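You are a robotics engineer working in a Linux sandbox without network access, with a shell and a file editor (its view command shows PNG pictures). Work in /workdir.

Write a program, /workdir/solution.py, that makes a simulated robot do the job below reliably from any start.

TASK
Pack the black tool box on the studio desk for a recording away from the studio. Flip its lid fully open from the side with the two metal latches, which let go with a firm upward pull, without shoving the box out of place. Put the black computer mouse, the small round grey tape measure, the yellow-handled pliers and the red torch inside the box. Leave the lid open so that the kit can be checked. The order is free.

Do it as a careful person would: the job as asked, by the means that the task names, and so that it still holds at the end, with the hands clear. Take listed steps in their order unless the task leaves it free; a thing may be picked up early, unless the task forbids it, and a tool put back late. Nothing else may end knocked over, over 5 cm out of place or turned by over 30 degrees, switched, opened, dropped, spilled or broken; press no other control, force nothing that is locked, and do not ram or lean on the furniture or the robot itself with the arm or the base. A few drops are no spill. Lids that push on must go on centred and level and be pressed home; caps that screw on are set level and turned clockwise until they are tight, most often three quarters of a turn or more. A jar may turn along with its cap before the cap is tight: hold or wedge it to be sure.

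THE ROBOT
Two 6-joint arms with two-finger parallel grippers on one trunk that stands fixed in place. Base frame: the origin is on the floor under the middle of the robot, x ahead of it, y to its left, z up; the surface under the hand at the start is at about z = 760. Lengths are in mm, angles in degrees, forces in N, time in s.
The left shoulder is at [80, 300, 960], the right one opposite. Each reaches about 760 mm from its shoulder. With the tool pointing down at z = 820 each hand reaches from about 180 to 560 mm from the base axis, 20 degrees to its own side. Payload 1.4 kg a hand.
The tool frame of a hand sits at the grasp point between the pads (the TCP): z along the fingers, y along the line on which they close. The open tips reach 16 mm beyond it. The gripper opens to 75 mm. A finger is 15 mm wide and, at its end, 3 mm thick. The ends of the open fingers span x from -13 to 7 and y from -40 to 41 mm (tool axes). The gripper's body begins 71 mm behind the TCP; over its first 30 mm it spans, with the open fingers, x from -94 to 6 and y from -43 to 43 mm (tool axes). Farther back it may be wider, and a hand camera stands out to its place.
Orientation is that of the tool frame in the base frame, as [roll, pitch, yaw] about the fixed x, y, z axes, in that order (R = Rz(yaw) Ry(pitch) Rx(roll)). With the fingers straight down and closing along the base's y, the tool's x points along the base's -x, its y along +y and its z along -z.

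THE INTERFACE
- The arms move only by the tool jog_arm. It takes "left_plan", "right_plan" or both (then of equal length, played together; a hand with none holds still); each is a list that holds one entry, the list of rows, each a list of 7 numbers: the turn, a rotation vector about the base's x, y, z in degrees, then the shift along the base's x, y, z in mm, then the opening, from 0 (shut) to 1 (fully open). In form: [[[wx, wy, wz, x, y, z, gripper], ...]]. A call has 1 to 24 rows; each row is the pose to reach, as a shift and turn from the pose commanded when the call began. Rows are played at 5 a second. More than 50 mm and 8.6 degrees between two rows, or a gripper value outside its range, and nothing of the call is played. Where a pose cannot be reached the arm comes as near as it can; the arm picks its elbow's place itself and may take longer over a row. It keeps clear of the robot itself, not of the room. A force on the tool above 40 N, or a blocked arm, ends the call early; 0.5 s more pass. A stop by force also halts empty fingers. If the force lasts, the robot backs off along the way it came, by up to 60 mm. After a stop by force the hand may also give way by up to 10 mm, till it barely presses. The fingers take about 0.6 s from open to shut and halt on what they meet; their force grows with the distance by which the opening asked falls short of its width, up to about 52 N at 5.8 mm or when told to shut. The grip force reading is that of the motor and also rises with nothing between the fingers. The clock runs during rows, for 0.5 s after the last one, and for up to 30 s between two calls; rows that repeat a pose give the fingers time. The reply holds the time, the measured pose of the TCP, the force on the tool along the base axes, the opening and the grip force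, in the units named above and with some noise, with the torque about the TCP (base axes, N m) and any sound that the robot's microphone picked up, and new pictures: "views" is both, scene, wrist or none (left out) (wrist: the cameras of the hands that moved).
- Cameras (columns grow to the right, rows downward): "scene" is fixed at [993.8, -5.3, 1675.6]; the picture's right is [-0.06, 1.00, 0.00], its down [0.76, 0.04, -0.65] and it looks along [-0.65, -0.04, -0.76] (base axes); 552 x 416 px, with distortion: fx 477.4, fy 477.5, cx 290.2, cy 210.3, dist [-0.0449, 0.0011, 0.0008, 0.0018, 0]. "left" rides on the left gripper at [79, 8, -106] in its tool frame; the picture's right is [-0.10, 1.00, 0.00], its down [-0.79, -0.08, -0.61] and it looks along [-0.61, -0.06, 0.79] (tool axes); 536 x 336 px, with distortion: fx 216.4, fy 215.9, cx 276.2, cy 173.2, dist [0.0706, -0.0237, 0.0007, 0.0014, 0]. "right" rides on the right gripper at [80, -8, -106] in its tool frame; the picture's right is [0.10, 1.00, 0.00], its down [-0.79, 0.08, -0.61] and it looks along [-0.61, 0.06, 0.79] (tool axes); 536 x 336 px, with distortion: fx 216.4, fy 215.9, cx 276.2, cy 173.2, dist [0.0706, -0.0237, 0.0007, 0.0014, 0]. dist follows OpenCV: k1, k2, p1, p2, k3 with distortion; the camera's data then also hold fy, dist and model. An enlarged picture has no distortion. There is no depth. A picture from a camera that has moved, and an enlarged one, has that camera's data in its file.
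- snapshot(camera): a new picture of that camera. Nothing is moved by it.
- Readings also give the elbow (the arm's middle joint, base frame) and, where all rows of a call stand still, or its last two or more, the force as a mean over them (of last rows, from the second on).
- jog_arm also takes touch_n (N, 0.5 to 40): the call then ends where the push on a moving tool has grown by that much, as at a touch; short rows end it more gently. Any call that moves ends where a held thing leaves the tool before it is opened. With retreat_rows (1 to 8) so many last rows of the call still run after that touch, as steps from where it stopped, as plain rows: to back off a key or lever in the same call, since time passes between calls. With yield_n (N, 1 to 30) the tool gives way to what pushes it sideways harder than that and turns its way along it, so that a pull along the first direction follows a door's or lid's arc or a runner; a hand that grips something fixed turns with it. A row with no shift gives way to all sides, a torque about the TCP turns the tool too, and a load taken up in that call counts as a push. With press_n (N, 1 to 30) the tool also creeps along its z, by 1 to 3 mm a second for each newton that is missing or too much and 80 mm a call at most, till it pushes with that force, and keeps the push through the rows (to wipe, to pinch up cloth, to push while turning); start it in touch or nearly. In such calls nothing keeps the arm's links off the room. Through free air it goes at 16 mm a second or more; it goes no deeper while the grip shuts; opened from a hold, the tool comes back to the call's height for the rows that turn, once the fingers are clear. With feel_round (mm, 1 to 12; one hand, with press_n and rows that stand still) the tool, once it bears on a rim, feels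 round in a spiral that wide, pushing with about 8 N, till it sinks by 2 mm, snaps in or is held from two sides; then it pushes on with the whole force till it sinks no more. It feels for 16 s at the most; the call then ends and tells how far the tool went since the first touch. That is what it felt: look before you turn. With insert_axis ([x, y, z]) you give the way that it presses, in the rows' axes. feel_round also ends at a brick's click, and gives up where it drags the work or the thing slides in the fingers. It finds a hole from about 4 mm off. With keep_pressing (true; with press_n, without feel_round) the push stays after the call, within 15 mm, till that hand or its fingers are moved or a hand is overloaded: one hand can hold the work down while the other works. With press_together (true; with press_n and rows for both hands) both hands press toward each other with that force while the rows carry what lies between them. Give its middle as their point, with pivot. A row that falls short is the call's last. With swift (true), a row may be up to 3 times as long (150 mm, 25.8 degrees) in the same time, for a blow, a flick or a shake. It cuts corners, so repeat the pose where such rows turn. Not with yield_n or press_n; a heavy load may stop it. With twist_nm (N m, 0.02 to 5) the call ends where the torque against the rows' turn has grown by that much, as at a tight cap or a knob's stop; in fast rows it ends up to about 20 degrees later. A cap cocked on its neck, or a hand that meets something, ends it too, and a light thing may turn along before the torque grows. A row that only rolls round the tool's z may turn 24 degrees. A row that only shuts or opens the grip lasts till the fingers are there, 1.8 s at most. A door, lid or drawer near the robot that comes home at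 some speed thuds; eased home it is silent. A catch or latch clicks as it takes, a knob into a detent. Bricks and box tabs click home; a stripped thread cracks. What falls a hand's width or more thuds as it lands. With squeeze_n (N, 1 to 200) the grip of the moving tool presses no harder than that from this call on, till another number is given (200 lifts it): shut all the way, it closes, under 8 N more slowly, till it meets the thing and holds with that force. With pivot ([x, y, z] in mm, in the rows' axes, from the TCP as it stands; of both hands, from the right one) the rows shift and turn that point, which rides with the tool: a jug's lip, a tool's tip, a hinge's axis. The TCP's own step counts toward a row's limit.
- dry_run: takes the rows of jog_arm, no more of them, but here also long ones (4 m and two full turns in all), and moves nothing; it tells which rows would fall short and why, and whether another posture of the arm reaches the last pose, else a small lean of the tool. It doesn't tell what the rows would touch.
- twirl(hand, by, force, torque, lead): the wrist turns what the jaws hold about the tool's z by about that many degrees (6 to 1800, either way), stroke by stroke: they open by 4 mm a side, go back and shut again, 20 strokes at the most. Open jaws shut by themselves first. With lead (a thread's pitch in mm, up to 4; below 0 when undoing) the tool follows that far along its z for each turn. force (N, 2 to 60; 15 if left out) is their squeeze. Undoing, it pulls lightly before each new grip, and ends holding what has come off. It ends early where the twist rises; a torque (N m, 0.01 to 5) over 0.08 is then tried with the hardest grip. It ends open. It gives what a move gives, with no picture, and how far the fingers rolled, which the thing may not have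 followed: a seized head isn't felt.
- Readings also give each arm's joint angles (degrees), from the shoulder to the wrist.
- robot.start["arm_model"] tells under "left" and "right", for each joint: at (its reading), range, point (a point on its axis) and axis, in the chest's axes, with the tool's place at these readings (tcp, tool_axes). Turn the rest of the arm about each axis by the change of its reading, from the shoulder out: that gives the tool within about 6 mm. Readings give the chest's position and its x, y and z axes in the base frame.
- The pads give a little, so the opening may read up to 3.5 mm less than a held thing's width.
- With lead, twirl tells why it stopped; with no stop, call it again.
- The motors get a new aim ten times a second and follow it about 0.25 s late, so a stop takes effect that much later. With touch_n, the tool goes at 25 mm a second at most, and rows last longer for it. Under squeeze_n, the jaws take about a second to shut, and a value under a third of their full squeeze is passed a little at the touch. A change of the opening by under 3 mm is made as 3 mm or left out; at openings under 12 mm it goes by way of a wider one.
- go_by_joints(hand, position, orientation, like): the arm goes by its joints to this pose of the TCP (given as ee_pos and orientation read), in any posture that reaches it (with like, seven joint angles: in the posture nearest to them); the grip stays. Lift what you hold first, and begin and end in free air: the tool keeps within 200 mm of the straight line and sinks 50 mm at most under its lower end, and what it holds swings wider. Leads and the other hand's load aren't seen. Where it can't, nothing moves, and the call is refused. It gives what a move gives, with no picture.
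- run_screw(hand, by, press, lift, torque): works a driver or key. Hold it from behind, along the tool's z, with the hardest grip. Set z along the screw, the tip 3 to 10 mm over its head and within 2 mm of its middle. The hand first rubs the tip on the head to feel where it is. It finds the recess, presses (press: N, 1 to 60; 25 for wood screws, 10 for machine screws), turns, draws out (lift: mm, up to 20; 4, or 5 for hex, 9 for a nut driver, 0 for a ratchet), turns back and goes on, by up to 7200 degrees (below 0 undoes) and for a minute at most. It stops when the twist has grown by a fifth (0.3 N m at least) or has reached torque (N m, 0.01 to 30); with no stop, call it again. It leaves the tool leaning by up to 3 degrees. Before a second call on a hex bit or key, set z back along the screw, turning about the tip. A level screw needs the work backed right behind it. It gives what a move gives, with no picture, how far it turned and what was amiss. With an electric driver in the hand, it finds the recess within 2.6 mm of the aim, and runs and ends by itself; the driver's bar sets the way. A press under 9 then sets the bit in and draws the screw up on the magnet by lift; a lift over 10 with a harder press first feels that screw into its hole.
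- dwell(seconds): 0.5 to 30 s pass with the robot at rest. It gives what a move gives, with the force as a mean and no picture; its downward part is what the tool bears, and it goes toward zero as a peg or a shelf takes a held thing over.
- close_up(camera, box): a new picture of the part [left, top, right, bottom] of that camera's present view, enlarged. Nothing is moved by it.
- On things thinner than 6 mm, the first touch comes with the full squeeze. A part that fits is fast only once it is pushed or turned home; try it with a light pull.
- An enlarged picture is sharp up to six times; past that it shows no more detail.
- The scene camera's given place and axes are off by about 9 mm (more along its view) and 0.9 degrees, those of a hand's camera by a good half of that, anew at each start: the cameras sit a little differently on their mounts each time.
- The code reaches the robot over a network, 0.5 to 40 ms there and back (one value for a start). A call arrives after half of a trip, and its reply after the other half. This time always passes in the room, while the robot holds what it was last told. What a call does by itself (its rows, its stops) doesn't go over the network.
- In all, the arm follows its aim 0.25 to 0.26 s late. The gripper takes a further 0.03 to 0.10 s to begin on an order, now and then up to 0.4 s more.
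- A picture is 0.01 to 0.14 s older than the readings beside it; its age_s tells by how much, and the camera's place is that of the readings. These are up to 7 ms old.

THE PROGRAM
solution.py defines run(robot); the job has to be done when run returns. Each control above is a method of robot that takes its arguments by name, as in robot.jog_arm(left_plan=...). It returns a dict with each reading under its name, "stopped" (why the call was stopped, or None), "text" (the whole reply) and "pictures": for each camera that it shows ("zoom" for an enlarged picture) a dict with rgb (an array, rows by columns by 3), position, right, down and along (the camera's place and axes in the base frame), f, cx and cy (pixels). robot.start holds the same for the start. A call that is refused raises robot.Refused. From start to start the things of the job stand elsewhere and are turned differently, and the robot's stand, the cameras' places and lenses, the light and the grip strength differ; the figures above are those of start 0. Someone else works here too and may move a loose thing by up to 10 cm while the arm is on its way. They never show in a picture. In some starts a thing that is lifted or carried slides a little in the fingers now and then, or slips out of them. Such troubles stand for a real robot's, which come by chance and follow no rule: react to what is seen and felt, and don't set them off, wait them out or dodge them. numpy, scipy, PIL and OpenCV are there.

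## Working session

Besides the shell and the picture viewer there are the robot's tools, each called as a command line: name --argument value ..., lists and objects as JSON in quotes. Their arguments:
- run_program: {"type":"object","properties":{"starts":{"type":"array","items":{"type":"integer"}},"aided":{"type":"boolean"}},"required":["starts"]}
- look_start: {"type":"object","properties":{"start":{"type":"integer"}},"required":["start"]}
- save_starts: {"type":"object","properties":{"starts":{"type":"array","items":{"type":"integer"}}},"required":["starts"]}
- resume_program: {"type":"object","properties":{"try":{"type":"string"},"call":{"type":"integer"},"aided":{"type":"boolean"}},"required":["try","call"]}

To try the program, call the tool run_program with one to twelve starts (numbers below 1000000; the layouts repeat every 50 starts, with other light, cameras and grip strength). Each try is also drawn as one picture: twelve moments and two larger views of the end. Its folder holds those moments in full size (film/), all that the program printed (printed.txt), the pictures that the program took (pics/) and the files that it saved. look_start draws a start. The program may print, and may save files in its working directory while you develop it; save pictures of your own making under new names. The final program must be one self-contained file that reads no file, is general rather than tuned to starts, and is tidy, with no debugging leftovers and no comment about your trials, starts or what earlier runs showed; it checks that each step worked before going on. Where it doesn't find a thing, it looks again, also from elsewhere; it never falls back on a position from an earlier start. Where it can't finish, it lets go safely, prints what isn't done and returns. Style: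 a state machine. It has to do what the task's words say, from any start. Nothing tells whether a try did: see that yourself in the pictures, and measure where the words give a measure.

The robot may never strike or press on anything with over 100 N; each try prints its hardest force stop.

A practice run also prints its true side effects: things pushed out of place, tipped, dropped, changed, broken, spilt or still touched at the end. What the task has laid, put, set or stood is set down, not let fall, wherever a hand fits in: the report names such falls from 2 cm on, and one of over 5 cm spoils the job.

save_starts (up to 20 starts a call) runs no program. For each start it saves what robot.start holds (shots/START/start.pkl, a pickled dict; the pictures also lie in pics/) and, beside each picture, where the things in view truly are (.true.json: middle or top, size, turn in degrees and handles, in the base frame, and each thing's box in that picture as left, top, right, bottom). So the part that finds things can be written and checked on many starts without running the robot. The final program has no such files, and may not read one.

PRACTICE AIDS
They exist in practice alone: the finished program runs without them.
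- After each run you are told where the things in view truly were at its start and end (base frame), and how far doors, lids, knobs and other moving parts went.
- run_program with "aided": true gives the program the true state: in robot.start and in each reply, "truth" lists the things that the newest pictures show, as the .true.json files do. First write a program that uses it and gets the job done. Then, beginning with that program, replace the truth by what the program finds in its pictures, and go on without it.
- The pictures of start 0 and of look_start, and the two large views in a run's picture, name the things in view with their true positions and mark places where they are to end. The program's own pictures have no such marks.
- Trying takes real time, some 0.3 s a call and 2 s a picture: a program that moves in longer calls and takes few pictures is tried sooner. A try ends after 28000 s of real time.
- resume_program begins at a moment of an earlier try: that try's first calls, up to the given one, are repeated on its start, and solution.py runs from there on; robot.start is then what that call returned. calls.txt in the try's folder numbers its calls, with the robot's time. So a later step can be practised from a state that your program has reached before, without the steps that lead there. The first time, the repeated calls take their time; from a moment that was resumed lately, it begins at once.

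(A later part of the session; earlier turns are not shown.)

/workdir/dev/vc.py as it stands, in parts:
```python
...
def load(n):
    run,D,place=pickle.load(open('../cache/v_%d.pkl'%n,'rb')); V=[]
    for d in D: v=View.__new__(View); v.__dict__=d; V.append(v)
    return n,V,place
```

```bash
cd /workdir/dev; cat t82.py; export OMP_NUM_THREADS=1 OPENBLAS_NUM_THREADS=1; python3 t82.py 069_start71 left 325-345 | cut -c1-220; echo; python3 t82.py 069_start71 left 462-495 | cut -c1-220
```

```text
import pickle,sys,numpy as np
np.set_printoptions(precision=2,suppress=True,linewidth=220)
st,log=pickle.load(open('../runs/%s/log.pkl'%sys.argv[1],'rb')); base=pickle.load(open('../runs/%s/ckpt.pkl'%sys.argv[1],'rb'))[0][0]
s=sys.argv[2]
for rng in sys.argv[3:]:
  a,b=map(int,rng.split('-'))
  for c in range(a,b+1):
    n,kw,r=log[c-1-base]
    T={t['name']:t for t in r.get('truth',[])}
    lid=(T['tool box lid']['now'] if 'tool box lid' in T else '', T['tool box']['centre'] if 'tool box' in T else '')
    if n!='jog_arm': print(c,n,lid); continue
    p=kw.get(s+'_plan')
    print(c,kw.get('squeeze_n'),len(p[0]) if p else '-',np.round(p[0][-1],0) if p else '',*[r.get(s+k) for k in ('_ee_pos','_orientation','_force','_torque','_gripper_width')],*lid,'CLICK'*('click' in r['text']),'STOP'*bool(r['stopped']))
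  print()
325 dwell (2.1, [641.0, 45.0, 822.0])
326 None -  [445.3, 145.1, 1130.9] [-156.3, 29.8, 179.8] [3.9, -1.2, 2.7] [0.02, 0.01, 0.05] 75.2 2.1 [641.0, 45.0, 822.0]  
327 None -  [445.2, 145.2, 1131.0] [-156.3, 29.8, 179.8] [3.5, -0.8, 2.4] [0.01, -0.05, 0.07] 75.2 2.1 [641.0, 45.0, 822.0]  
328 18 16 [  42.  -41.  -71.  180.  -87. -155.    1.] [621.1, 61.2, 983.8] [144.0, 21.3, 74.9] [-1.3, 0.1, -0.2] [-0.08, 0.08, 0.07] 51.2 2.1 [641.0, 45.0, 822.0]  
329 18 1 [-1.  0. -0.  1.  1. -0.  1.] [622.3, 61.4, 983.2] [144.0, 21.4, 74.8] [-6.4, 2.9, -1.8] [0.01, 0.01, 0.03] 51.2 2.1 [641.0, 45.0, 822.0]  
330 18 1 [-0.  0. -0.  0. -1.  1.  1.] [624.1, 60.4, 984.3] [143.7, 21.8, 74.5] [-7.9, 3.2, -1.4] [-0.03, -0.02, 0.03] 51.2 2.1 [641.0, 45.0, 822.0]  
331 18 1 [-0. -1.  0. -2.  0. 13.  1.] [622.5, 61.4, 986.4] [144.0, 21.7, 74.6] [-1.7, -0.1, -2.4] [-0.01, -0.12, 0.03] 51.2 2.1 [641.0, 45.0, 822.0]  
332 18 1 [-0.  0.  0. -0. -1. -4.  1.] [622.6, 60.0, 984.2] [144.0, 21.9, 74.7] [-5.9, 3.0, -4.0] [-0.02, -0.11, -0.01] 51.2 2.1 [641.0, 45.0, 822.0]  
333 200 3 [0. 0. 0. 0. 0. 0. 1.] [622.6, 59.9, 984.6] [143.9, 21.9, 74.6] [-1.4, 1.0, -1.7] [0.0, -0.04, -0.04] 51.2 2.1 [641.0, 45.0, 822.0]  
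334 200 4 [  1.  -0.   0.   8. -12. -28.   1.] [630.0, 48.8, 975.6] [142.2, 21.3, 74.0] [-4.1, 3.4, 2.5] [0.07, 0.14, -0.1] 51.2 2.0 [641.0, 45.0, 822.0]  
335 200 5 [-0. -0.  0.  5. -4. -2.  0.] [634.5, 46.4, 970.0] [141.9, 21.3, 73.9] [-8.4, 3.7, -1.0] [-0.03, 0.03, 0.0] 28.8 2.0 [641.0, 45.0, 822.0]  
336 2 5 [  1.   3.   0.  -8.   3. -19.   0.] [634.6, 45.8, 963.7] [142.7, 21.2, 74.6] [-2.7, 1.8, 2.7] [-0.1, -0.29, -0.08] 20.8 -0.0 [640.0, 45.0, 822.0] CLICK 
337 18 3 [-0.  0.  0.  0.  0.  0.  0.] [634.8, 46.3, 963.8] [142.7, 21.2, 74.6] [-0.5, -0.9, 3.4] [0.02, -0.13, -0.04] 20.8 -0.0 [640.0, 45.0, 822.0]  
338 18 7 [ -4. -18.  -0.  16.  -8.  95.   0.] [634.4, 46.4, 968.8] [137.2, 19.7, 72.9] [8.8, -3.4, -5.7] [-0.09, -0.11, -0.01] 20.0 0.0 [640.0, 45.0, 822.0]  
339 18 5 [-1. -5.  0. -2. -1. 20.  0.] [631.1, 46.8, 969.8] [134.6, 18.8, 72.0] [9.1, -3.0, -8.8] [-0.17, -0.2, -0.06] 19.6 0.0 [638.0, 46.0, 822.0]  
340 18 5 [-0. -2.  0.  0. -0.  9.  0.] [629.9, 47.3, 970.0] [134.4, 18.7, 71.9] [9.1, -3.8, -9.2] [-0.11, -0.22, -0.05] 19.6 0.0 [637.0, 46.0, 822.0]  
341 18 5 [-0. -0.  0. -0.  0.  0.  0.] [629.9, 47.3, 970.0] [134.4, 18.6, 71.9] [8.9, -3.6, -9.0] [-0.09, -0.22, -0.01] 19.6 0.0 [637.0, 46.0, 822.0]  
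342 14 2 [  2.   5.   1.   5.   5. -46.   0.] [630.6, 48.8, 967.5] [134.6, 18.5, 72.1] [-2.4, 1.0, -5.3] [-0.11, -0.17, -0.02] 19.6 -0.0 [637.0, 46.0, 822.0]  
343 14 15 [  1.  12.  -0.  -9.   1. -35.   0.] [631.3, 48.9, 965.9] [140.8, 19.8, 74.2] [-11.9, 5.8, -6.4] [-0.05, -0.38, 0.02] 20.8 -0.0 [637.0, 46.0, 822.0]  
344 14 3 [0. 0. 0. 0. 0. 0. 0.] [631.3, 48.9, 966.1] [140.8, 19.8, 74.2] [-8.7, 3.5, -4.4] [0.0, -0.27, 0.02] 20.4 -0.0 [637.0, 46.0, 822.0]  
345 14 3 [  3.   2.   0.  -8.   7. -12.   0.] [633.1, 49.2, 969.2] [139.7, 19.4, 73.8] [7.7, -3.0, 2.6] [0.07, 0.06, 0.04] 33.6 -0.0 [637.0, 46.0, 822.0]  


462 dwell (2.1, [656.0, 56.0, 822.0])
463 18 9 [  16.   10.   38. -151.  274.  -43.    1.] [294.9, 433.7, 1089.6] [179.2, 26.0, -151.3] [4.4, 0.9, 4.5] [-0.03, 0.01, 0.06] 74.4 2.1 [656.0, 56.0, 822.0]  
464 None -  [294.7, 433.8, 1089.4] [179.2, 25.9, -151.3] [2.8, 0.3, 2.3] [-0.03, -0.04, 0.04] 74.4 2.1 [656.0, 56.0, 822.0]  
465 18 23 [ -52.   -9.   45.  343. -375. -104.    1.] [633.2, 62.3, 989.1] [-145.5, -11.3, -98.0] [-11.6, 3.1, -1.2] [0.1, 0.11, -0.02] 50.4 2.1 [656.0, 56.0, 822.0]  
466 18 1 [-0. -0.  0.  2. -0. -2.  1.] [634.4, 61.4, 987.9] [-145.4, -11.3, -98.1] [-5.6, 1.7, -0.9] [0.05, 0.01, 0.01] 50.4 2.1 [656.0, 56.0, 822.0]  
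467 200 3 [0. 0. 0. 0. 0. 0. 1.] [634.4, 61.4, 987.8] [-145.4, -11.3, -98.1] [-5.8, 1.8, -0.8] [0.05, 0.04, -0.02] 50.4 2.1 [656.0, 56.0, 822.0]  
468 200 4 [  0.  -0.   0.  10.  -4. -16.   1.] [645.9, 57.7, 975.0] [-145.1, -11.4, -98.2] [-5.3, 1.9, 1.0] [0.09, 0.09, -0.01] 50.4 2.0 [656.0, 56.0, 822.0]  
469 200 5 [ 0.  0.  0.  4. -2. -7.  0.] [650.2, 54.4, 969.6] [-144.8, -11.7, -97.8] [-1.2, 1.7, 1.6] [0.03, 0.06, -0.01] 28.8 2.0 [656.0, 56.0, 822.0]  
470 2 5 [  2.   3.   0.  -7.   4. -20.   0.] [649.9, 55.3, 963.5] [-145.7, -11.5, -97.3] [4.5, -0.8, 5.9] [-0.08, -0.1, 0.01] 21.2 -0.0 [656.0, 56.0, 822.0] CLICK 
471 18 3 [0. 0. 0. 0. 0. 0. 0.] [649.8, 55.3, 963.5] [-145.7, -11.5, -97.4] [1.0, 0.6, 4.4] [-0.04, -0.1, 0.17] 21.2 -0.0 [656.0, 56.0, 822.0]  
472 18 7 [ -6. -17.   0.  13. -11.  99.   0.] [648.9, 54.6, 968.6] [-140.9, -11.1, -97.6] [6.1, -0.5, -7.2] [-0.19, -0.16, -0.1] 20.4 0.0 [656.0, 56.0, 822.0]  
473 18 5 [-1. -5. -0. -2. -1. 20.  0.] [647.0, 55.0, 969.7] [-138.1, -10.4, -97.9] [12.2, -2.7, -7.8] [-0.24, -0.13, -0.05] 20.0 0.0 [654.0, 56.0, 822.0]  
474 18 5 [-1. -2.  0.  0. -1.  9.  0.] [645.4, 55.2, 970.0] [-137.9, -10.3, -98.0] [11.5, -3.9, -8.7] [-0.31, -0.21, 0.06] 20.0 0.0 [653.0, 57.0, 822.0]  
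475 18 5 [ 0. -0.  0. -0.  0.  0.  0.] [644.2, 55.8, 969.9] [-137.7, -10.4, -98.0] [11.3, -3.6, -8.2] [-0.17, -0.09, 0.0] 19.6 0.1 [652.0, 57.0, 822.0]  
476 14 2 [  2.   5.   1.   5.   4. -46.   0.] [644.3, 56.1, 967.3] [-137.9, -10.2, -97.8] [-8.8, 3.1, -6.2] [-0.17, -0.29, -0.06] 19.6 -0.0 [652.0, 57.0, 822.0]  
477 14 15 [  2.  11.  -1.  -8.   5. -35.   0.] [645.2, 58.0, 967.2] [-144.5, -10.8, -96.9] [-10.2, 2.8, -5.5] [-0.08, -0.32, 0.05] 20.8 -0.0 [652.0, 57.0, 822.0]  
478 14 3 [0. 0. 0. 0. 0. 0. 0.] [645.2, 58.0, 967.2] [-144.5, -10.8, -96.9] [-9.9, 3.1, -4.1] [-0.02, -0.32, 0.13] 20.8 -0.0 [652.0, 57.0, 822.0]  
479 200 2 [1. 0. 1. 1. 4. 0. 0.] [645.2, 58.8, 967.4] [-144.6, -10.7, -96.8] [-5.0, 1.8, -3.6] [-0.07, -0.44, 0.09] 20.4 -0.0 [652.0, 57.0, 822.0]  
480 200 6 [  1.   4.  -4. -34. -21. -14.   0.] [641.9, 54.3, 967.9] [-142.7, -10.1, -97.4] [15.1, -2.0, 1.3] [-0.16, -0.28, -0.02] 20.0 -0.0 [652.0, 57.0, 822.0]  
481 200 2 [  0.   1.  -1. -14. -11.   0.   0.] [630.4, 42.2, 967.5] [-142.9, -9.5, -98.2] [9.6, -0.4, -0.9] [-0.18, -0.73, 0.14] 20.0 -0.0 [640.0, 45.0, 822.0]  
482 200 2 [ 0.  0. -0. -7. -2. -0.  0.] [623.9, 38.2, 967.4] [-143.1, -9.4, -98.7] [9.6, -0.9, -1.4] [-0.19, -0.79, 0.23] 20.0 -0.0 [634.0, 41.0, 822.0]  
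483 200 2 [ 1. -4.  4. 25. 15.  2.  0.] [625.5, 39.6, 967.0] [-142.9, -9.0, -98.2] [2.2, -0.8, -0.8] [-0.16, -0.63, 0.18] 20.0 -0.0 [634.0, 41.0, 822.0]  
484 200 3 [0. 0. 0. 0. 0. 0. 1.] [629.5, 38.9, 973.5] [-141.4, -9.4, -98.0] [3.6, -0.3, 0.1] [0.0, -0.13, -0.03] 49.6 -0.0 [634.0, 41.0, 822.0]  
485 200 4 [-2.  4. -1. -3.  3. -6.  1.] [619.8, 38.3, 972.4] [-145.1, -11.3, -98.7] [-4.7, 1.4, -0.6] [0.01, -0.1, 0.0] 49.6 -0.0 [634.0, 41.0, 822.0]  
486 200 4 [-0. -0. -0.  5. -3. -5.  0.] [623.4, 37.0, 968.2] [-145.2, -11.5, -98.8] [-4.8, 1.1, -0.2] [0.04, 0.01, 0.01] 28.8 -0.0 [634.0, 41.0, 822.0]  
487 2 6 [  5.   8.   0. -21.  12. -52.   0.] [625.2, 36.5, 964.3] [-145.3, -11.2, -98.7] [-0.9, 1.0, 6.1] [0.02, -0.03, 0.0] 22.0 -0.0 [634.0, 41.0, 822.0]  
488 200 3 [0. 0. 0. 0. 0. 0. 0.] [625.6, 36.8, 964.9] [-145.1, -11.3, -98.7] [-1.1, -0.7, 5.8] [0.06, -0.28, 0.12] 20.0 -0.0 [634.0, 41.0, 822.0]  
489 None -  [625.6, 36.8, 964.8] [-145.1, -11.3, -98.7] [-1.4, 0.8, 7.0] [0.05, -0.37, 0.15] 20.0 -0.0 [634.0, 41.0, 822.0]  
490 None -  [625.6, 36.8, 964.8] [-145.1, -11.3, -98.7] [-1.0, 0.5, 6.9] [0.0, -0.4, 0.12] 20.0 -0.0 [634.0, 41.0, 822.0]  
491 None 4 [-10. -27.  -0.  31. -22. 126.   0.] [605.1, 38.9, 978.0] [-139.8, -11.0, -99.3] [0.3, 0.1, 1.9] [0.13, 0.02, -0.01] 0.0 1.9 [624.0, 65.0, 822.0]  STOP
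492 snapshot (1.9, [624.0, 65.0, 822.0])
493 None -  [605.2, 39.3, 978.2] [-139.8, -11.0, -99.3] [1.5, -0.2, 2.7] [0.07, -0.06, -0.01] 0.0 1.9 [624.0, 65.0, 822.0]  
494 200 3 [-1. -0. -0. -1. -1.  8.  0.] [599.2, 40.3, 974.3] [-141.7, -10.6, -98.8] [1.2, -0.5, 0.2] [0.02, -0.1, 0.06] 12.8 2.1 [624.0, 65.0, 822.0]  
495 200 5 [  1.   2.   0. -28.  11.  18.   0.] [570.0, 49.8, 987.9] [-145.0, -10.1, -98.6] [3.0, -1.0, -1.0] [0.01, -0.08, 0.0] 12.8 2.1 [624.0, 65.0, 822.0]  
```

```bash
cd /workdir/dev; export OMP_NUM_THREADS=1 OPENBLAS_NUM_THREADS=1; python3 t82.py 069_start71 left 511-535 84-93 135-141 436-451 | cut -c1-200; python3 - <<'EOF'
import json
L=[]
for n in range(50):
    T={t['name']:t for t in json.load(open(f'/workdir/shots/{n}/pics/000_scene.true.json'))['things']}
    b=T['tool box']; y=b['yaw']
    if 45<y<135: L.append((b['centre'][0],b['centre'][1],y,n))
print(sorted(L))
EOF
```

```text
511 200 22 [ -47.   -3.   50.  315. -362. -103.    1.] [608.6, 72.4, 990.2] [-152.9, -10.8, -95.1] [6.9, -1.9, 2.2] [0.08, 0.05, -0.03] 50.0 2.1 [624.0, 65.0, 822.0]  
512 200 1 [ 0.  1.  0.  1.  4. -2.  1.] [608.5, 74.2, 986.4] [-153.6, -10.8, -94.9] [-8.1, 2.3, -2.6] [0.07, -0.03, 0.0] 50.0 2.1 [624.0, 65.0, 822.0]  
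513 200 1 [ 0. -0. -0. -0. -1.  1.  1.] [608.3, 74.1, 986.7] [-153.6, -10.7, -94.9] [-6.1, 2.4, -2.4] [0.0, -0.05, 0.05] 50.0 2.1 [624.0, 65.0, 822.0]  
514 200 3 [0. 0. 0. 0. 0. 0. 1.] [608.4, 74.1, 986.8] [-153.6, -10.8, -94.9] [-6.5, 2.9, -1.2] [0.02, -0.05, 0.05] 50.0 2.1 [624.0, 65.0, 822.0]  
515 200 4 [  1.  -1.  -0.   7.  -6. -20.   1.] [614.9, 68.8, 971.9] [-153.1, -10.4, -95.1] [-2.8, 1.3, 0.8] [-0.04, 0.09, -0.05] 50.0 2.1 [624.0, 65.0, 822.0]  
516 200 3 [-0. -1.  0.  5. -2. -3.  0.] [619.5, 66.8, 968.2] [-152.5, -10.6, -95.3] [-6.7, 2.0, -0.2] [0.01, 0.04, -0.07] 28.8 2.1 [624.0, 65.0, 822.0]  
517 2 5 [  1.   3.   0.  -6.   4. -17.   0.] [618.4, 67.3, 965.3] [-153.1, -10.4, -95.1] [4.1, -0.4, 5.9] [0.09, 0.15, 0.03] 22.0 1.7 [624.0, 65.0, 822.0]  
518 18 3 [0. 0. 0. 0. 0. 0. 0.] [618.4, 67.4, 965.3] [-153.0, -10.5, -95.0] [3.3, -1.0, 6.0] [0.07, 0.12, 0.09] 22.0 1.7 [624.0, 65.0, 822.0]  
519 18 6 [ -6. -16.  -0.  11. -11.  88.   0.] [615.6, 66.6, 972.4] [-147.4, -10.7, -95.9] [6.4, -1.2, -7.1] [-0.2, -0.15, -0.04] 21.6 3.2 [624.0, 65.0, 822.0]  
520 18 5 [-1. -6.  0. -3. -2. 21.  0.] [609.4, 66.4, 980.1] [-143.6, -9.9, -96.4] [8.9, -3.0, -5.7] [-0.2, -0.16, 0.07] 21.6 7.5 [624.0, 65.0, 822.0]  
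521 18 5 [-1. -6.  1. -6. -1. 19.  0.] [600.4, 66.4, 989.4] [-138.6, -9.2, -97.0] [8.0, -2.9, -6.9] [-0.11, -0.14, 0.01] 21.6 13.2 [624.0, 65.0, 822.0]  
522 14 2 [  1.   3.   1.  -3.   3. -26.   0.] [602.0, 66.4, 986.5] [-138.1, -8.9, -96.8] [4.4, -0.6, -5.6] [-0.12, -0.12, -0.09] 21.6 11.8 [624.0, 65.0, 822.0]  
523 14 24 [  2.  16.  -1.  11.   5. -56.   0.] [617.0, 68.9, 970.0] [-148.7, -9.6, -94.9] [-7.9, 2.6, -4.8] [-0.01, -0.3, -0.01] 21.6 2.2 [624.0, 65.0, 822.0]  
524 14 5 [-0.  2. -0. -0.  1. -4.  0.] [617.3, 69.2, 970.0] [-150.5, -10.0, -94.7] [-8.6, 4.0, -5.6] [0.03, -0.29, 0.04] 21.6 2.2 [624.0, 65.0, 822.0]  
525 14 3 [ 0.  0. -0.  0.  0.  0.  0.] [617.3, 69.2, 970.0] [-150.5, -10.0, -94.7] [-8.4, 2.3, -5.4] [0.0, -0.31, 0.09] 21.6 2.2 [624.0, 65.0, 822.0]  
526 18 2 [ 0. -2.  1.  1.  3. 13.  0.] [616.9, 68.6, 970.8] [-150.2, -10.0, -94.8] [4.9, -1.1, -1.8] [0.01, -0.07, -0.02] 21.6 2.3 [624.0, 65.0, 822.0]  
527 18 24 [  2.   6.  -4.  -4. -26. -34.   0.] [621.0, 61.7, 968.4] [-154.1, -8.9, -94.8] [-1.4, 3.8, 1.7] [-0.13, 0.03, 0.14] 22.0 1.8 [628.0, 62.0, 822.0]  
528 18 5 [-0.  0. -1. -3. -4. -2.  0.] [621.2, 60.0, 968.1] [-154.0, -8.7, -94.9] [-7.4, 6.4, 0.6] [-0.02, -0.07, 0.23] 22.0 1.9 [629.0, 61.0, 822.0]  
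529 18 2 [ -0.  -1.  -1.  -1. -14.  -0.   0.] [625.9, 51.6, 964.8] [-152.4, -8.5, -95.4] [1.3, 4.1, 2.7] [0.02, 0.24, 0.2] 21.6 -0.0 [632.0, 53.0, 822.0] CLICK 
530 18 2 [-0. -0. -1. -4. -9. -0.  0.] [625.5, 45.7, 964.6] [-152.0, -8.2, -95.8] [-2.4, 6.4, 0.0] [0.06, 0.2, 0.18] 21.6 -0.0 [631.0, 48.0, 822.0]  
531 18 2 [ 0.  0. -1. -3. -5.  0.  0.] [625.4, 41.5, 964.4] [-151.5, -8.2, -96.2] [-1.4, 6.2, 0.6] [-0.04, 0.1, 0.25] 21.6 -0.0 [632.0, 44.0, 822.0]  
532 18 2 [ 2. -2.  6. 15. 32. 10.  0.] [626.6, 44.0, 964.6] [-151.2, -7.8, -95.6] [-8.5, 3.9, -4.3] [-0.16, -0.13, -0.01] 21.6 -0.0 [632.0, 44.0, 822.0]  
533 18 3 [0. 0. 0. 0. 0. 0. 1.] [635.8, 44.1, 971.1] [-148.7, -8.2, -95.3] [0.7, 0.7, -0.2] [0.02, -0.1, 0.0] 49.6 -0.0 [632.0, 44.0, 822.0]  
534 18 9 [ -3.   2.  -0. -12.   9.  25.   1.] [612.3, 47.4, 991.0] [-152.7, -10.8, -95.9] [4.9, -2.6, 1.3] [0.04, -0.07, -0.03] 49.6 -0.0 [632.0, 44.0, 822.0]  
535 snapshot (-0.0, [632.0, 44.0, 822.0])

84 200 3 [-0. -0.  0.  5. -3. -6.  0.] [620.4, 41.2, 966.8] [-149.3, -10.3, -97.8] [-4.4, 1.6, -1.1] [0.05, -0.02, 0.04] 29.2 -0.0 [623.0, 40.0, 822.0]  
85 2 6 [  5.   8.   0. -20.  11. -49.   0.] [618.3, 41.7, 961.6] [-149.9, -10.0, -97.8] [0.2, -0.3, 7.3] [0.04, -0.1, 0.1] 21.6 -0.0 [623.0, 40.0, 822.0]  
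86 200 3 [-0.  0. -0.  0.  0.  0.  0.] [618.2, 41.4, 961.4] [-150.0, -9.9, -97.8] [-8.2, 2.8, 3.6] [-0.23, -0.65, 0.18] 21.2 -0.0 [623.0, 40.0, 822.0]  
87 None -  [618.2, 41.4, 961.4] [-150.0, -9.9, -97.8] [-7.7, 3.1, 4.1] [-0.1, -0.48, 0.21] 21.2 -0.0 [623.0, 40.0, 822.0]  
88 None -  [618.2, 41.5, 961.4] [-150.0, -9.9, -97.8] [-7.3, 2.9, 3.1] [-0.16, -0.66, 0.26] 21.2 -0.0 [623.0, 40.0, 822.0]  
89 None 4 [-10. -26.  -0.  30. -22. 119.   0.] [598.2, 52.3, 968.7] [-146.6, -8.2, -96.7] [-7.1, 4.7, -1.7] [-0.01, -0.08, 0.02] 20.8 1.4 [608.0, 55.0, 822.0]  STOP
90 snapshot (1.4, [608.0, 55.0, 822.0])
91 None -  [597.5, 52.3, 966.4] [-146.9, -8.1, -96.7] [-2.8, 2.7, -0.8] [-0.01, -0.28, -0.1] 20.8 -0.0 [605.0, 55.0, 822.0] CLICK 
92 14 2 [ -4.  -6.  -0.  12. -10.  43.   0.] [598.0, 52.1, 968.4] [-146.7, -8.3, -96.6] [-3.3, 4.9, -6.9] [-0.01, -0.33, -0.1] 20.8 -0.0 [605.0, 55.0, 822.0]  
93 14 6 [  1.   6.  -2.  -3.  -7. -31.   0.] [598.9, 49.3, 967.4] [-149.0, -8.8, -96.8] [-8.6, 6.5, -2.4] [0.05, -0.18, 0.1] 21.2 -0.0 [606.0, 53.0, 822.0]  

135 200 3 [  0.   1.   0.   4.  -3. -17.   0.] [614.2, 45.4, 967.1] [-154.3, -9.7, -97.2] [-7.7, 2.8, -1.2] [0.02, -0.1, -0.01] 28.8 -0.0 [618.0, 48.0, 822.0]  
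136 2 5 [  4.   7.   0. -17.  11. -44.   0.] [613.5, 46.6, 961.3] [-154.8, -9.3, -97.0] [3.2, -0.3, 7.0] [0.15, 0.02, 0.02] 22.0 -0.0 [618.0, 48.0, 822.0]  
137 200 3 [0. 0. 0. 0. 0. 0. 0.] [613.6, 46.7, 961.4] [-154.8, -9.3, -97.1] [3.1, -0.4, 6.8] [0.15, 0.0, -0.07] 21.6 -0.0 [618.0, 48.0, 822.0]  
138 None -  [613.6, 46.7, 961.4] [-154.8, -9.3, -97.1] [2.2, -0.9, 7.1] [0.07, -0.19, -0.05] 21.6 -0.0 [618.0, 48.0, 822.0]  
139 None -  [613.6, 46.7, 961.3] [-154.8, -9.3, -97.1] [2.5, -0.3, 7.8] [0.11, -0.09, -0.02] 21.6 -0.0 [618.0, 48.0, 822.0]  
140 None 4 [ -9. -25.  -0.  27. -21. 111.   0.] [622.2, 33.7, 1019.8] [-136.7, -11.4, -100.6] [0.9, 0.0, 0.6] [-0.04, 0.01, -0.02] 0.0 -0.0 [662.0, 55.0, 822.0] CLICK STOP
141 snapshot (-0.0, [662.0, 55.0, 822.0])

436 2 5 [  4.   7.   0. -16.  11. -43.   0.] [614.1, 44.2, 961.5] [-155.3, -10.0, -97.0] [-3.6, 0.7, 6.1] [0.05, -0.07, 0.02] 23.2 -0.0 [617.0, 47.0, 822.0]  
437 200 3 [0. 0. 0. 0. 0. 0. 0.] [614.4, 44.2, 961.7] [-155.2, -10.0, -97.0] [-4.0, 1.0, 6.8] [-0.02, -0.43, 0.12] 21.6 -0.0 [617.0, 48.0, 822.0]  
438 None -  [614.4, 44.2, 961.7] [-155.2, -10.0, -97.0] [-3.2, 1.9, 5.3] [0.06, -0.31, 0.1] 21.6 -0.0 [617.0, 48.0, 822.0]  
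439 None -  [614.4, 44.2, 961.7] [-155.2, -10.0, -97.0] [-3.1, 0.8, 5.0] [0.08, -0.36, 0.1] 21.6 -0.0 [617.0, 48.0, 822.0]  
440 None 4 [ -9. -25.  -1.  27. -21. 110.   0.] [628.9, 50.4, 1005.9] [-137.6, -10.5, -98.3] [3.6, 0.7, -0.7] [0.23, 0.14, -0.21] 22.0 24.1 [677.0, 58.0, 822.0]  
441 snapshot (24.1, [677.0, 58.0, 822.0])
442 None -  [628.9, 50.4, 1005.7] [-137.6, -10.4, -98.3] [-0.4, 0.9, -2.5] [0.04, -0.07, 0.02] 22.0 24.1 [677.0, 58.0, 822.0]  
443 14 3 [-2. -8.  3. 16. 13. 39.  0.] [630.5, 52.6, 1007.6] [-137.1, -10.4, -98.1] [7.3, -3.2, -3.1] [0.07, 0.1, -0.07] 22.4 24.1 [677.0, 58.0, 822.0]  
444 14 24 [  5.  19.  -3. -19.  -8. -78.   0.] [641.0, 49.7, 996.9] [-144.5, -10.0, -96.2] [7.0, -1.0, 1.8] [0.1, 0.1, -0.13] 22.4 17.3 [676.0, 58.0, 822.0]  
445 14 4 [ 0.  2. -0. -5. -0. -7.  0.] [640.6, 48.6, 988.3] [-146.3, -10.6, -96.0] [9.4, -2.1, -0.6] [0.05, -0.02, -0.03] 22.4 11.4 [665.0, 56.0, 822.0]  
446 14 3 [ 0.  0. -0.  0.  0.  0.  0.] [635.2, 48.7, 984.2] [-147.9, -10.7, -95.9] [6.0, 0.1, 0.1] [0.05, 0.16, -0.01] 22.0 9.0 [656.0, 56.0, 822.0]  
447 200 3 [0. 0. 0. 0. 0. 0. 1.] [619.6, 38.7, 982.3] [-150.8, -11.3, -97.1] [3.4, -0.2, 0.4] [-0.01, -0.02, 0.11] 50.0 2.1 [656.0, 56.0, 822.0]  
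448 200 19 [  2.   5.  -0.  -1.  18. -23.   1.] [617.1, 48.1, 970.4] [-154.1, -11.4, -98.1] [-4.9, 0.3, 2.2] [-0.01, -0.07, 0.07] 50.0 2.1 [656.0, 56.0, 822.0]  
449 200 3 [-0. -0.  0.  4. -3. -6.  0.] [617.8, 48.6, 966.4] [-154.5, -11.2, -98.2] [-1.0, -0.3, 2.7] [-0.02, 0.07, 0.01] 29.2 2.0 [656.0, 56.0, 822.0]  
450 2 5 [  1.   2.   0.  -5.   4. -16.   0.] [618.2, 50.1, 959.7] [-155.1, -11.1, -97.9] [-3.5, 1.4, 2.5] [-0.03, 0.09, -0.02] 0.0 2.0 [656.0, 56.0, 822.0]  
451 18 3 [0. 0. 0. 0. 0. 0. 0.] [618.2, 50.0, 960.0] [-155.0, -11.1, -97.9] [-1.5, -0.4, 3.4] [0.02, 0.11, -0.03] 0.0 2.0 [656.0, 56.0, 822.0]  

[(487.0, 219.0, 88.0, 5), (498.0, 205.0, 92.0, 3), (501.0, 179.0, 97.0, 33), (530.0, 210.0, 103.0, 46), (532.0, 90.0, 79.0, 19), (540.0, 105.0, 115.0, 37), (546.0, 180.0, 94.0, 34), (547.0, 138.0, 89.0, 38), (550.0, 112.0, 82.0, 15), (555.0, 164.0, 87.0, 23), (556.0, 101.0, 65.0, 48), (558.0, 133.0, 120.0, 41), (559.0, 54.0, 89.0, 32), (560.0, 172.0, 82.0, 42), (569.0, 96.0, 97.0, 49), (574.0, -3.0, 89.0, 7), (596.0, 89.0, 84.0, 13), (598.0, 170.0, 88.0, 20), (599.0, 129.0, 90.0, 24), (630.0, 37.0, 88.0, 21), (630.0, 84.0, 87.0, 39), (643.0, 82.0, 99.0, 10), (648.0, 78.0, 80.0, 28)]
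```

```bash
cd /workdir/runs; grep -h "blow \|click\|set back\|not in the hand\|does not come" 06[4-9]*/printed.txt | grep -v "is not in the hand$" | head -5; for d in 06[0-9]_*; do echo "== $d"; grep -h "blow \|click\|set back\|carry bar\|does not come\|^lift" $d/printed.txt | cut -c1-130 | head -14; done 2>/dev/null | grep -v "^== 068" | head -150
```

```text
97 blow 0 width 19.1 | lid 28.3 z 1 101 box [ -5.8 -26.8] -1.0
114 set back [ 5.4 23.6  0.5] latched False | lid 2.3 z 1 9 box [ -6.7 -24.8] -1.0
100 set back [-3.4 -1.   0. ] latched False | lid 2.1 z 1 8 box [  2.1 -11.2] 2.0
143 blow 0 width 21.6 | lid 2.3 z 1 9 box [13.9 12.1] -1.0
  call 146 heard: click
== 060_start20
lift left 18 [ -0.2  -3.2 -17.1 -11.4   0.3] 18 Knock [  -5.2   10.3   10.5 -126.1] 9
136 blow 0 width 22.0 | lid 2.2 z 1 9 box [ 8.8 26.1] 0.0
lift left 18 [ -0.8  -2.3 -12.2  -8.8  -0.7] 18 Knock [ -3.1  11.5   6.9 -80.8] 9
178 set back [ 0.2  1.9 -0.4] latched False | lid 2.2 z 1 9 box [ 1.1 -5. ] -1.0
lift left 103 [  0.8   7.5 -21.5  15.3  -4.4] 14 None
== 061_start16
== 062_start16
lift left 18 [  0.1 -10.6   9.1  32.3  -0.2] 15 Flick [  1.9   6.5  18.8 -86.3] 0
234 blow 1 width 22.2 | lid 0.1 z 0 7 box [ 9.  37.3] 1.0
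264 blow 1 width 0.0 | lid 2.4 z 1 9 box [-8.5 22.8] 2.0
unlatch: the carry bar is not in the hand
lift left 18 [  0.4 -12.5   9.7  35.3   2. ] 14 Flick [ -1.8  -7.8   1.5 -72.7] 7
339 set back [5.9 1.5 1.4] latched False | lid 2.4 z 1 9 box [-3.  9.] 2.0
== 063_start20
== 064_start72
lift right 18 [ 0.1 41.  14.7  1.3 14.1] 13 Flick [ -11.6    2.9   -0.2 -107.2] 11
97 blow 0 width 19.1 | lid 28.3 z 1 101 box [ -5.8 -26.8] -1.0
114 set back [ 5.4 23.6  0.5] latched False | lid 2.3 z 1 9 box [ -6.7 -24.8] -1.0
lift right 103 [ 0.2 36.9 -7.7  6.4  3.5] 15 None
== 064_start85
lift left 8 [  0.6 -16.3  23.6  35.3 -11.8] -3 Flick [  6.1 -19.7  -2.2 -52.6] 6
unlatch: the carry bar is not in the hand
lift left 8 [  1.  -18.1  19.3  31.5 -22.6] 3 Flick [  1.4 -23.3  -1.9 -52.1] 7
100 set back [-3.4 -1.   0. ] latched False | lid 2.1 z 1 8 box [  2.1 -11.2] 2.0
lift left 14 [-0.8 35.9 21.6 41.9 -6.1] 10 (array([ 5. , 47.9, -7. ,  1.3, -6.8, 13.9, 88.3]), 13)
== 065_start70
lift left 18 [ -0.1  -3.  -17.6 -10.9  -0.7] 18 Knock [  -4.1    9.8   11.4 -127.6] 9
143 blow 0 width 21.6 | lid 2.3 z 1 9 box [13.9 12.1] -1.0
  call 146 heard: click
171 blow 1 width 22.1 | lid 18.0 z 1 66 box [ 12.4 -36.9] -1.0
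unlatch: the carry bar is not in the hand
lift left 18 [ -0.3  -2.7 -24.6 -15.    0.7] 17 Knock [-5.2 -7.   6.6 97.8] 8
  call 200 heard: click
  call 220 heard: click
221 blow 1 width 18.7 | lid -0.0 z 1 1 box [20.9 40.5] -1.0
lift left 18 [ -0.4  -1.3 -11.   -9.7  -0.6] 18 Knock [-2.2 -1.2  0.8 16.3] 8
266 blow 0 width 22.1 | lid 4.2 z 1 16 box [13.6 20.3] -2.0
285 set back [-23.   11.9  -0.5] latched False | lid 2.1 z 1 8 box [13.6 20.3] -2.0
lift left 103 [  0.3  -6.1 -18.3  15.2   3.8] 15 None
== 065_start75
lift left 18 [ 0.1 -8.2 10.6 36.2 -2.8] 14 Flick [  2.9   6.6   9.  -86.7] 8
95 blow 0 width 17.9 | lid 29.7 z 1 105 box [ -4.2 -22.7] 1.0
112 set back [-19.3   2.7   0.2] latched False | lid 2.1 z 1 8 box [ -4.5 -20.7] 0.0
lift left 20 [  0.6 -17.2   7.7  32.5  -1.7] 14 (array([  2.1,  -4.5,   0.6,   6. ,  -7. ,  22. , -90.8]), 22)
  call 126 heard: click
open_lid: the lid does not come up
lift left 18 [  0.2 -10.4   9.6  31.5  -2.2] 15 Flick [ -2.5  11.9  12.  -82.8] 4
unlatch: the carry bar is not in the hand
lift left 18 [  0.  -11.3   9.5  28.   -0.7] 16 Flick [  0.6  13.9  20.  -82.5] 0
215 set back [-6.5 -2.1 -1.3] latched False | lid 2.1 z 1 8 box [  7.6 -10. ] -2.0
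lift left 20 [  0.3 -13.5  10.6  36.3   0.1] 14 (array([  1.7,  22.2,   7.3,   2.5,  -7.3,  22.5, -90.7]), 22)
== 065_start89
lift left 18 [ -0.5  -6.7 -26.6 -14.6   0.1] 17 Knock [   1.2    7.8    8.4 -123.4] 9
92 blow 0 width 0.0 | lid 2.4 z 1 10 box [14.4 -6.2] 2.0
unlatch: the carry bar is not in the hand
lift left 18 [ -0.7  -8.7 -27.2 -15.1  -0.2] 16 Knock [  -0.6    8.6    8.1 -121.1] 9
123 set back [ 6.4 16.7  1.4] latched False | lid 2.4 z 1 10 box [14.2 -5.6] 2.0
lift left 103 [ -0.4  -8.9 -27.2  15.4   0.8] 13 None
== 066_start25
lift left 18 [ 0.4 -8.6 10.1 35.8 -0.5] 14 Flick [  2.    6.7   9.3 -86.7] 7
91 blow 0 width 17.2 | lid 31.5 z 1 111 box [  1.9 -25.9] 1.0
108 set back [-16.9  -0.6  -0. ] latched False | lid 2.3 z 1 9 box [  2.6 -22.9] 0.0
lift left 20 [  0.3 -14.5   9.8  33.4   2.2] 14 (array([ 21. ,   2.4,  -0.1,   8. ,  -8. ,  22.7, -90.4]), 21)
== 066_start60
lift left 18 [ -0.4 -19.5 -22.  -14.6   2.7] 17 Knock [  -0.1    9.2    9.  -118.4] 9
unlatch: the carry bar is not in the hand
lift left 18 [ -0.9 -16.9 -21.1 -14.3   2.3] 17 Knock [  -1.8    9.5    8.8 -118.5] 9
111 blow 0 width 21.8 | lid 2.0 z 1 8 box [23.8 23.7] 1.0
lift left 18 [ -0.6 -20.1 -15.3 -12.5   4.8] 17 Knock [   0.3    8.5    8.6 -117.6] 9
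153 set back [-21.   13.6   1.5] latched False | lid 2.3 z 1 9 box [18.7 20.1] 1.0
lift left 103 [ -0.8 -17.6 -16.6  15.1   2.5] 15 None
== 066_start94
lift left 18 [-0.  18.  -0.4  0.7 -1. ] 17 Flick [-0.2  8.4  0.4 97.4] 13
99 blow 0 width 22.0 | lid 8.4 z 1 32 box [-7.6 -8.4] 2.0
133 blow 1 width 21.7 | lid 30.7 z 1 108 box [ -5.7 -56.3] 1.0
  call 141 heard: click
154 set back [-4.9 -1.5  0.3] latched False | lid -0.0 z 1 1 box [-3.5 -8.2] 0.0
lift left 103 [-1.  32.6  6.  11.  -0.4] 16 None
open_lid: the lid does not come up
lift left 18 [-0.6 16.6 -2.6 -3.1 -1.1] 18 Flick [-0.2  6.3  0.1 85.2] 13
230 blow 1 width 22.0 | lid 28.2 z 1 100 box [-10.1 -55.6] 1.0
lift left 18 [-1.  19.7 -3.9 -1.6 -0.5] 17 Flick [ 0.4  3.3  0.1 88.5] 13
271 set back [-1.6 -2.4  1. ] latched False | lid 2.3 z 1 9 box [ 0.3 -7. ] 2.0
lift left 103 [-0.4 32.2  1.2 11.  -1. ] 16 None
== 067_start44
lift left 18 [ 0.5 31.2 -4.6  0.7  2.2] 16 Knock [ -1.2  -6.4  10.1 138.5] 9
83 blow 0 width 22.0 | lid -0.0 z 1 1 box [ 7.3 11.5] -2.0
lift right 18 [ 1.  43.4  2.1  4.2 13.9] 12 Flick [  0.3  18.    0.  -97.8] 13
174 blow 1 width 21.9 | lid -0.0 z 1 1 box [20.4  9.4] 1.0
unlatch: the carry bar is not in the hand
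lift right 18 [ 0.1 24.3 -8.2 -2.   8.7] 16 Flick [  0.1  11.    0.  -91.6] 13
unlatch: the carry bar is not in the hand
lift right 18 [ 1.  22.4 -8.4 -3.6  2.1] 17 Flick [  0.1   9.1   0.  -83.8] 13
unlatch: the carry bar is not in the hand
lift right 18 [ 0.4 21.4 -6.5 -4.1  0.3] 17 Flick [ -0.1   4.3   0.1 -93.2] 13
unlatch: the carry bar is not in the hand
lift right 103 [ 0.7 23.9 -3.2 10.4 -0.1] 17 None
open_lid: the carry bar is not in the hand
lift right 103 [ 0.2 24.1  1.3 11.5 -0.1] 17 None
== 067_start57
lift right 18 [  0.3 -16.5 -14.7 -11.6  -1.4] 17 Knock [-1.1 -8.9  7.  82. ] 9
86 blow 0 width 21.6 | lid 0.0 z 1 1 box [-26.8  -4.3] -3.0
117 blow 1 width 0.0 | lid 2.4 z 1 9 box [-21.5 -35.6] -5.0
unlatch: the carry bar is not in the hand
lift right 18 [  0.5 -21.4 -17.  -11.6  -4.2] 17 Knock [  1.4  -8.6   9.7 118.8] 9
154 set back [ 4.7 -2.1 -2.2] latched False | lid 2.4 z 1 9 box [-5.3 -8.5] -3.0
lift right 103 [  0.8 -18.6 -15.4  14.4  -5.1] 15 None
== 067_start63
lift left 18 [ -1.   -6.2 -22.5 -11.5   0.3] 17 Knock [  0.4   9.    8.3 -98.9] 9
unlatch: the carry bar is not in the hand
lift left 18 [ -0.6  -7.1 -21.1 -12.4   0. ] 17 Knock [  -0.9    8.9    8.2 -101.8] 9
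unlatch: the carry bar is not in the hand
lift left 18 [ -0.7  -6.  -22.6 -13.8   1.1] 17 Knock [ -1.    9.2   8.2 -99.4] 9
134 blow 0 width 21.8 | lid 2.3 z 1 9 box [10.  25.4] 0.0
lift left 18 [ -0.9  -5.1 -17.3 -10.8   0. ] 18 Knock [  1.9   7.4   9.9 -99.9] 9
170 set back [-21.5  15.3   0.4] latched False | lid 2.4 z 1 9 box [10.3 25.3] 0.0
lift left 103 [  0.1  10.7 -21.3  14.5  -1.4] 15 None
== 069_start44
lift left 18 [-0.9 17.4 -3.6 -2.1 -2.1] 17 Flick [-0.1  7.5  0.3 94.5] 13
unlatch: the hand was stopped at the carry bar
lift left 18 [-0.7 17.  -2.1 -1.9 -1.8] 17 Flick [ 0.9  9.8  0.2 98.2] 13
147 blow 0 width 22.0 | lid 14.1 z 1 52 box [-11.1 -14.7] 1.0
164 set back [  0.  -14.7  -0.6] latched False | lid 2.1 z 1 8 box [-10.1 -14.7] 1.0
lift left 103 [-1.  30.   3.3 11.6  3.1] 16 None
== 069_start57
lift right 18 [  1.  -16.3 -15.4 -11.4  -0.9] 17 Knock [  1.2 -10.    7.4  86.6] 9
94 blow 0 width 21.8 | lid 5.7 z 1 22 box [-10.5 -10.5] -2.0
113 set back [11.4 -8.6 -0. ] latched False | lid 2.4 z 1 9 box [-10.5 -10.5] -2.0
lift right 103 [  0.6 -19.  -15.9  14.5   1.1] 15 None
== 069_start71
lift left 18 [ -0.7 -12.  -28.7 -16.    2.1] 16 Knock [   0.8    8.     7.9 -111.9] 9
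90 blow 0 width 20.8 | lid 1.4 z 1 6 box [17.5 22.4] 1.0
  call 91 heard: click
lift left 18 [ -0.6 -11.  -23.1 -13.8   0.9] 17 Knock [   2.7    8.5    7.5 -102.6] 9
  call 140 heard: click
141 blow 1 width 0.0 | lid -0.0 z 1 1 box [ 18.9 -31.5] 2.0
unlatch: the carry bar is not in the hand
lift left 18 [ -0.2  -9.1 -35.4 -17.8  -0.2] 15 Knock [  -0.6    9.4    9.2 -119.5] 9
194 blow 1 width 0.0 | lid -0.0 z 1 1 box [ 11.5 -38.2] 2.0
unlatch: the carry bar is not in the hand
lift left 18 [ -0.8 -11.4 -36.3 -18.5   0.4] 15 Knock [  -1.3   10.     9.2 -118.8] 9
unlatch: the carry bar is not in the hand
lift left 18 [ -0.2 -14.3 -35.5 -18.8   1.2] 15 Knock [  -0.1    9.9    9.5 -119.3] 9
274 blow 0 width 0.0 | lid 2.1 z 1 8 box [ 34.9 -24.2] 4.0
```

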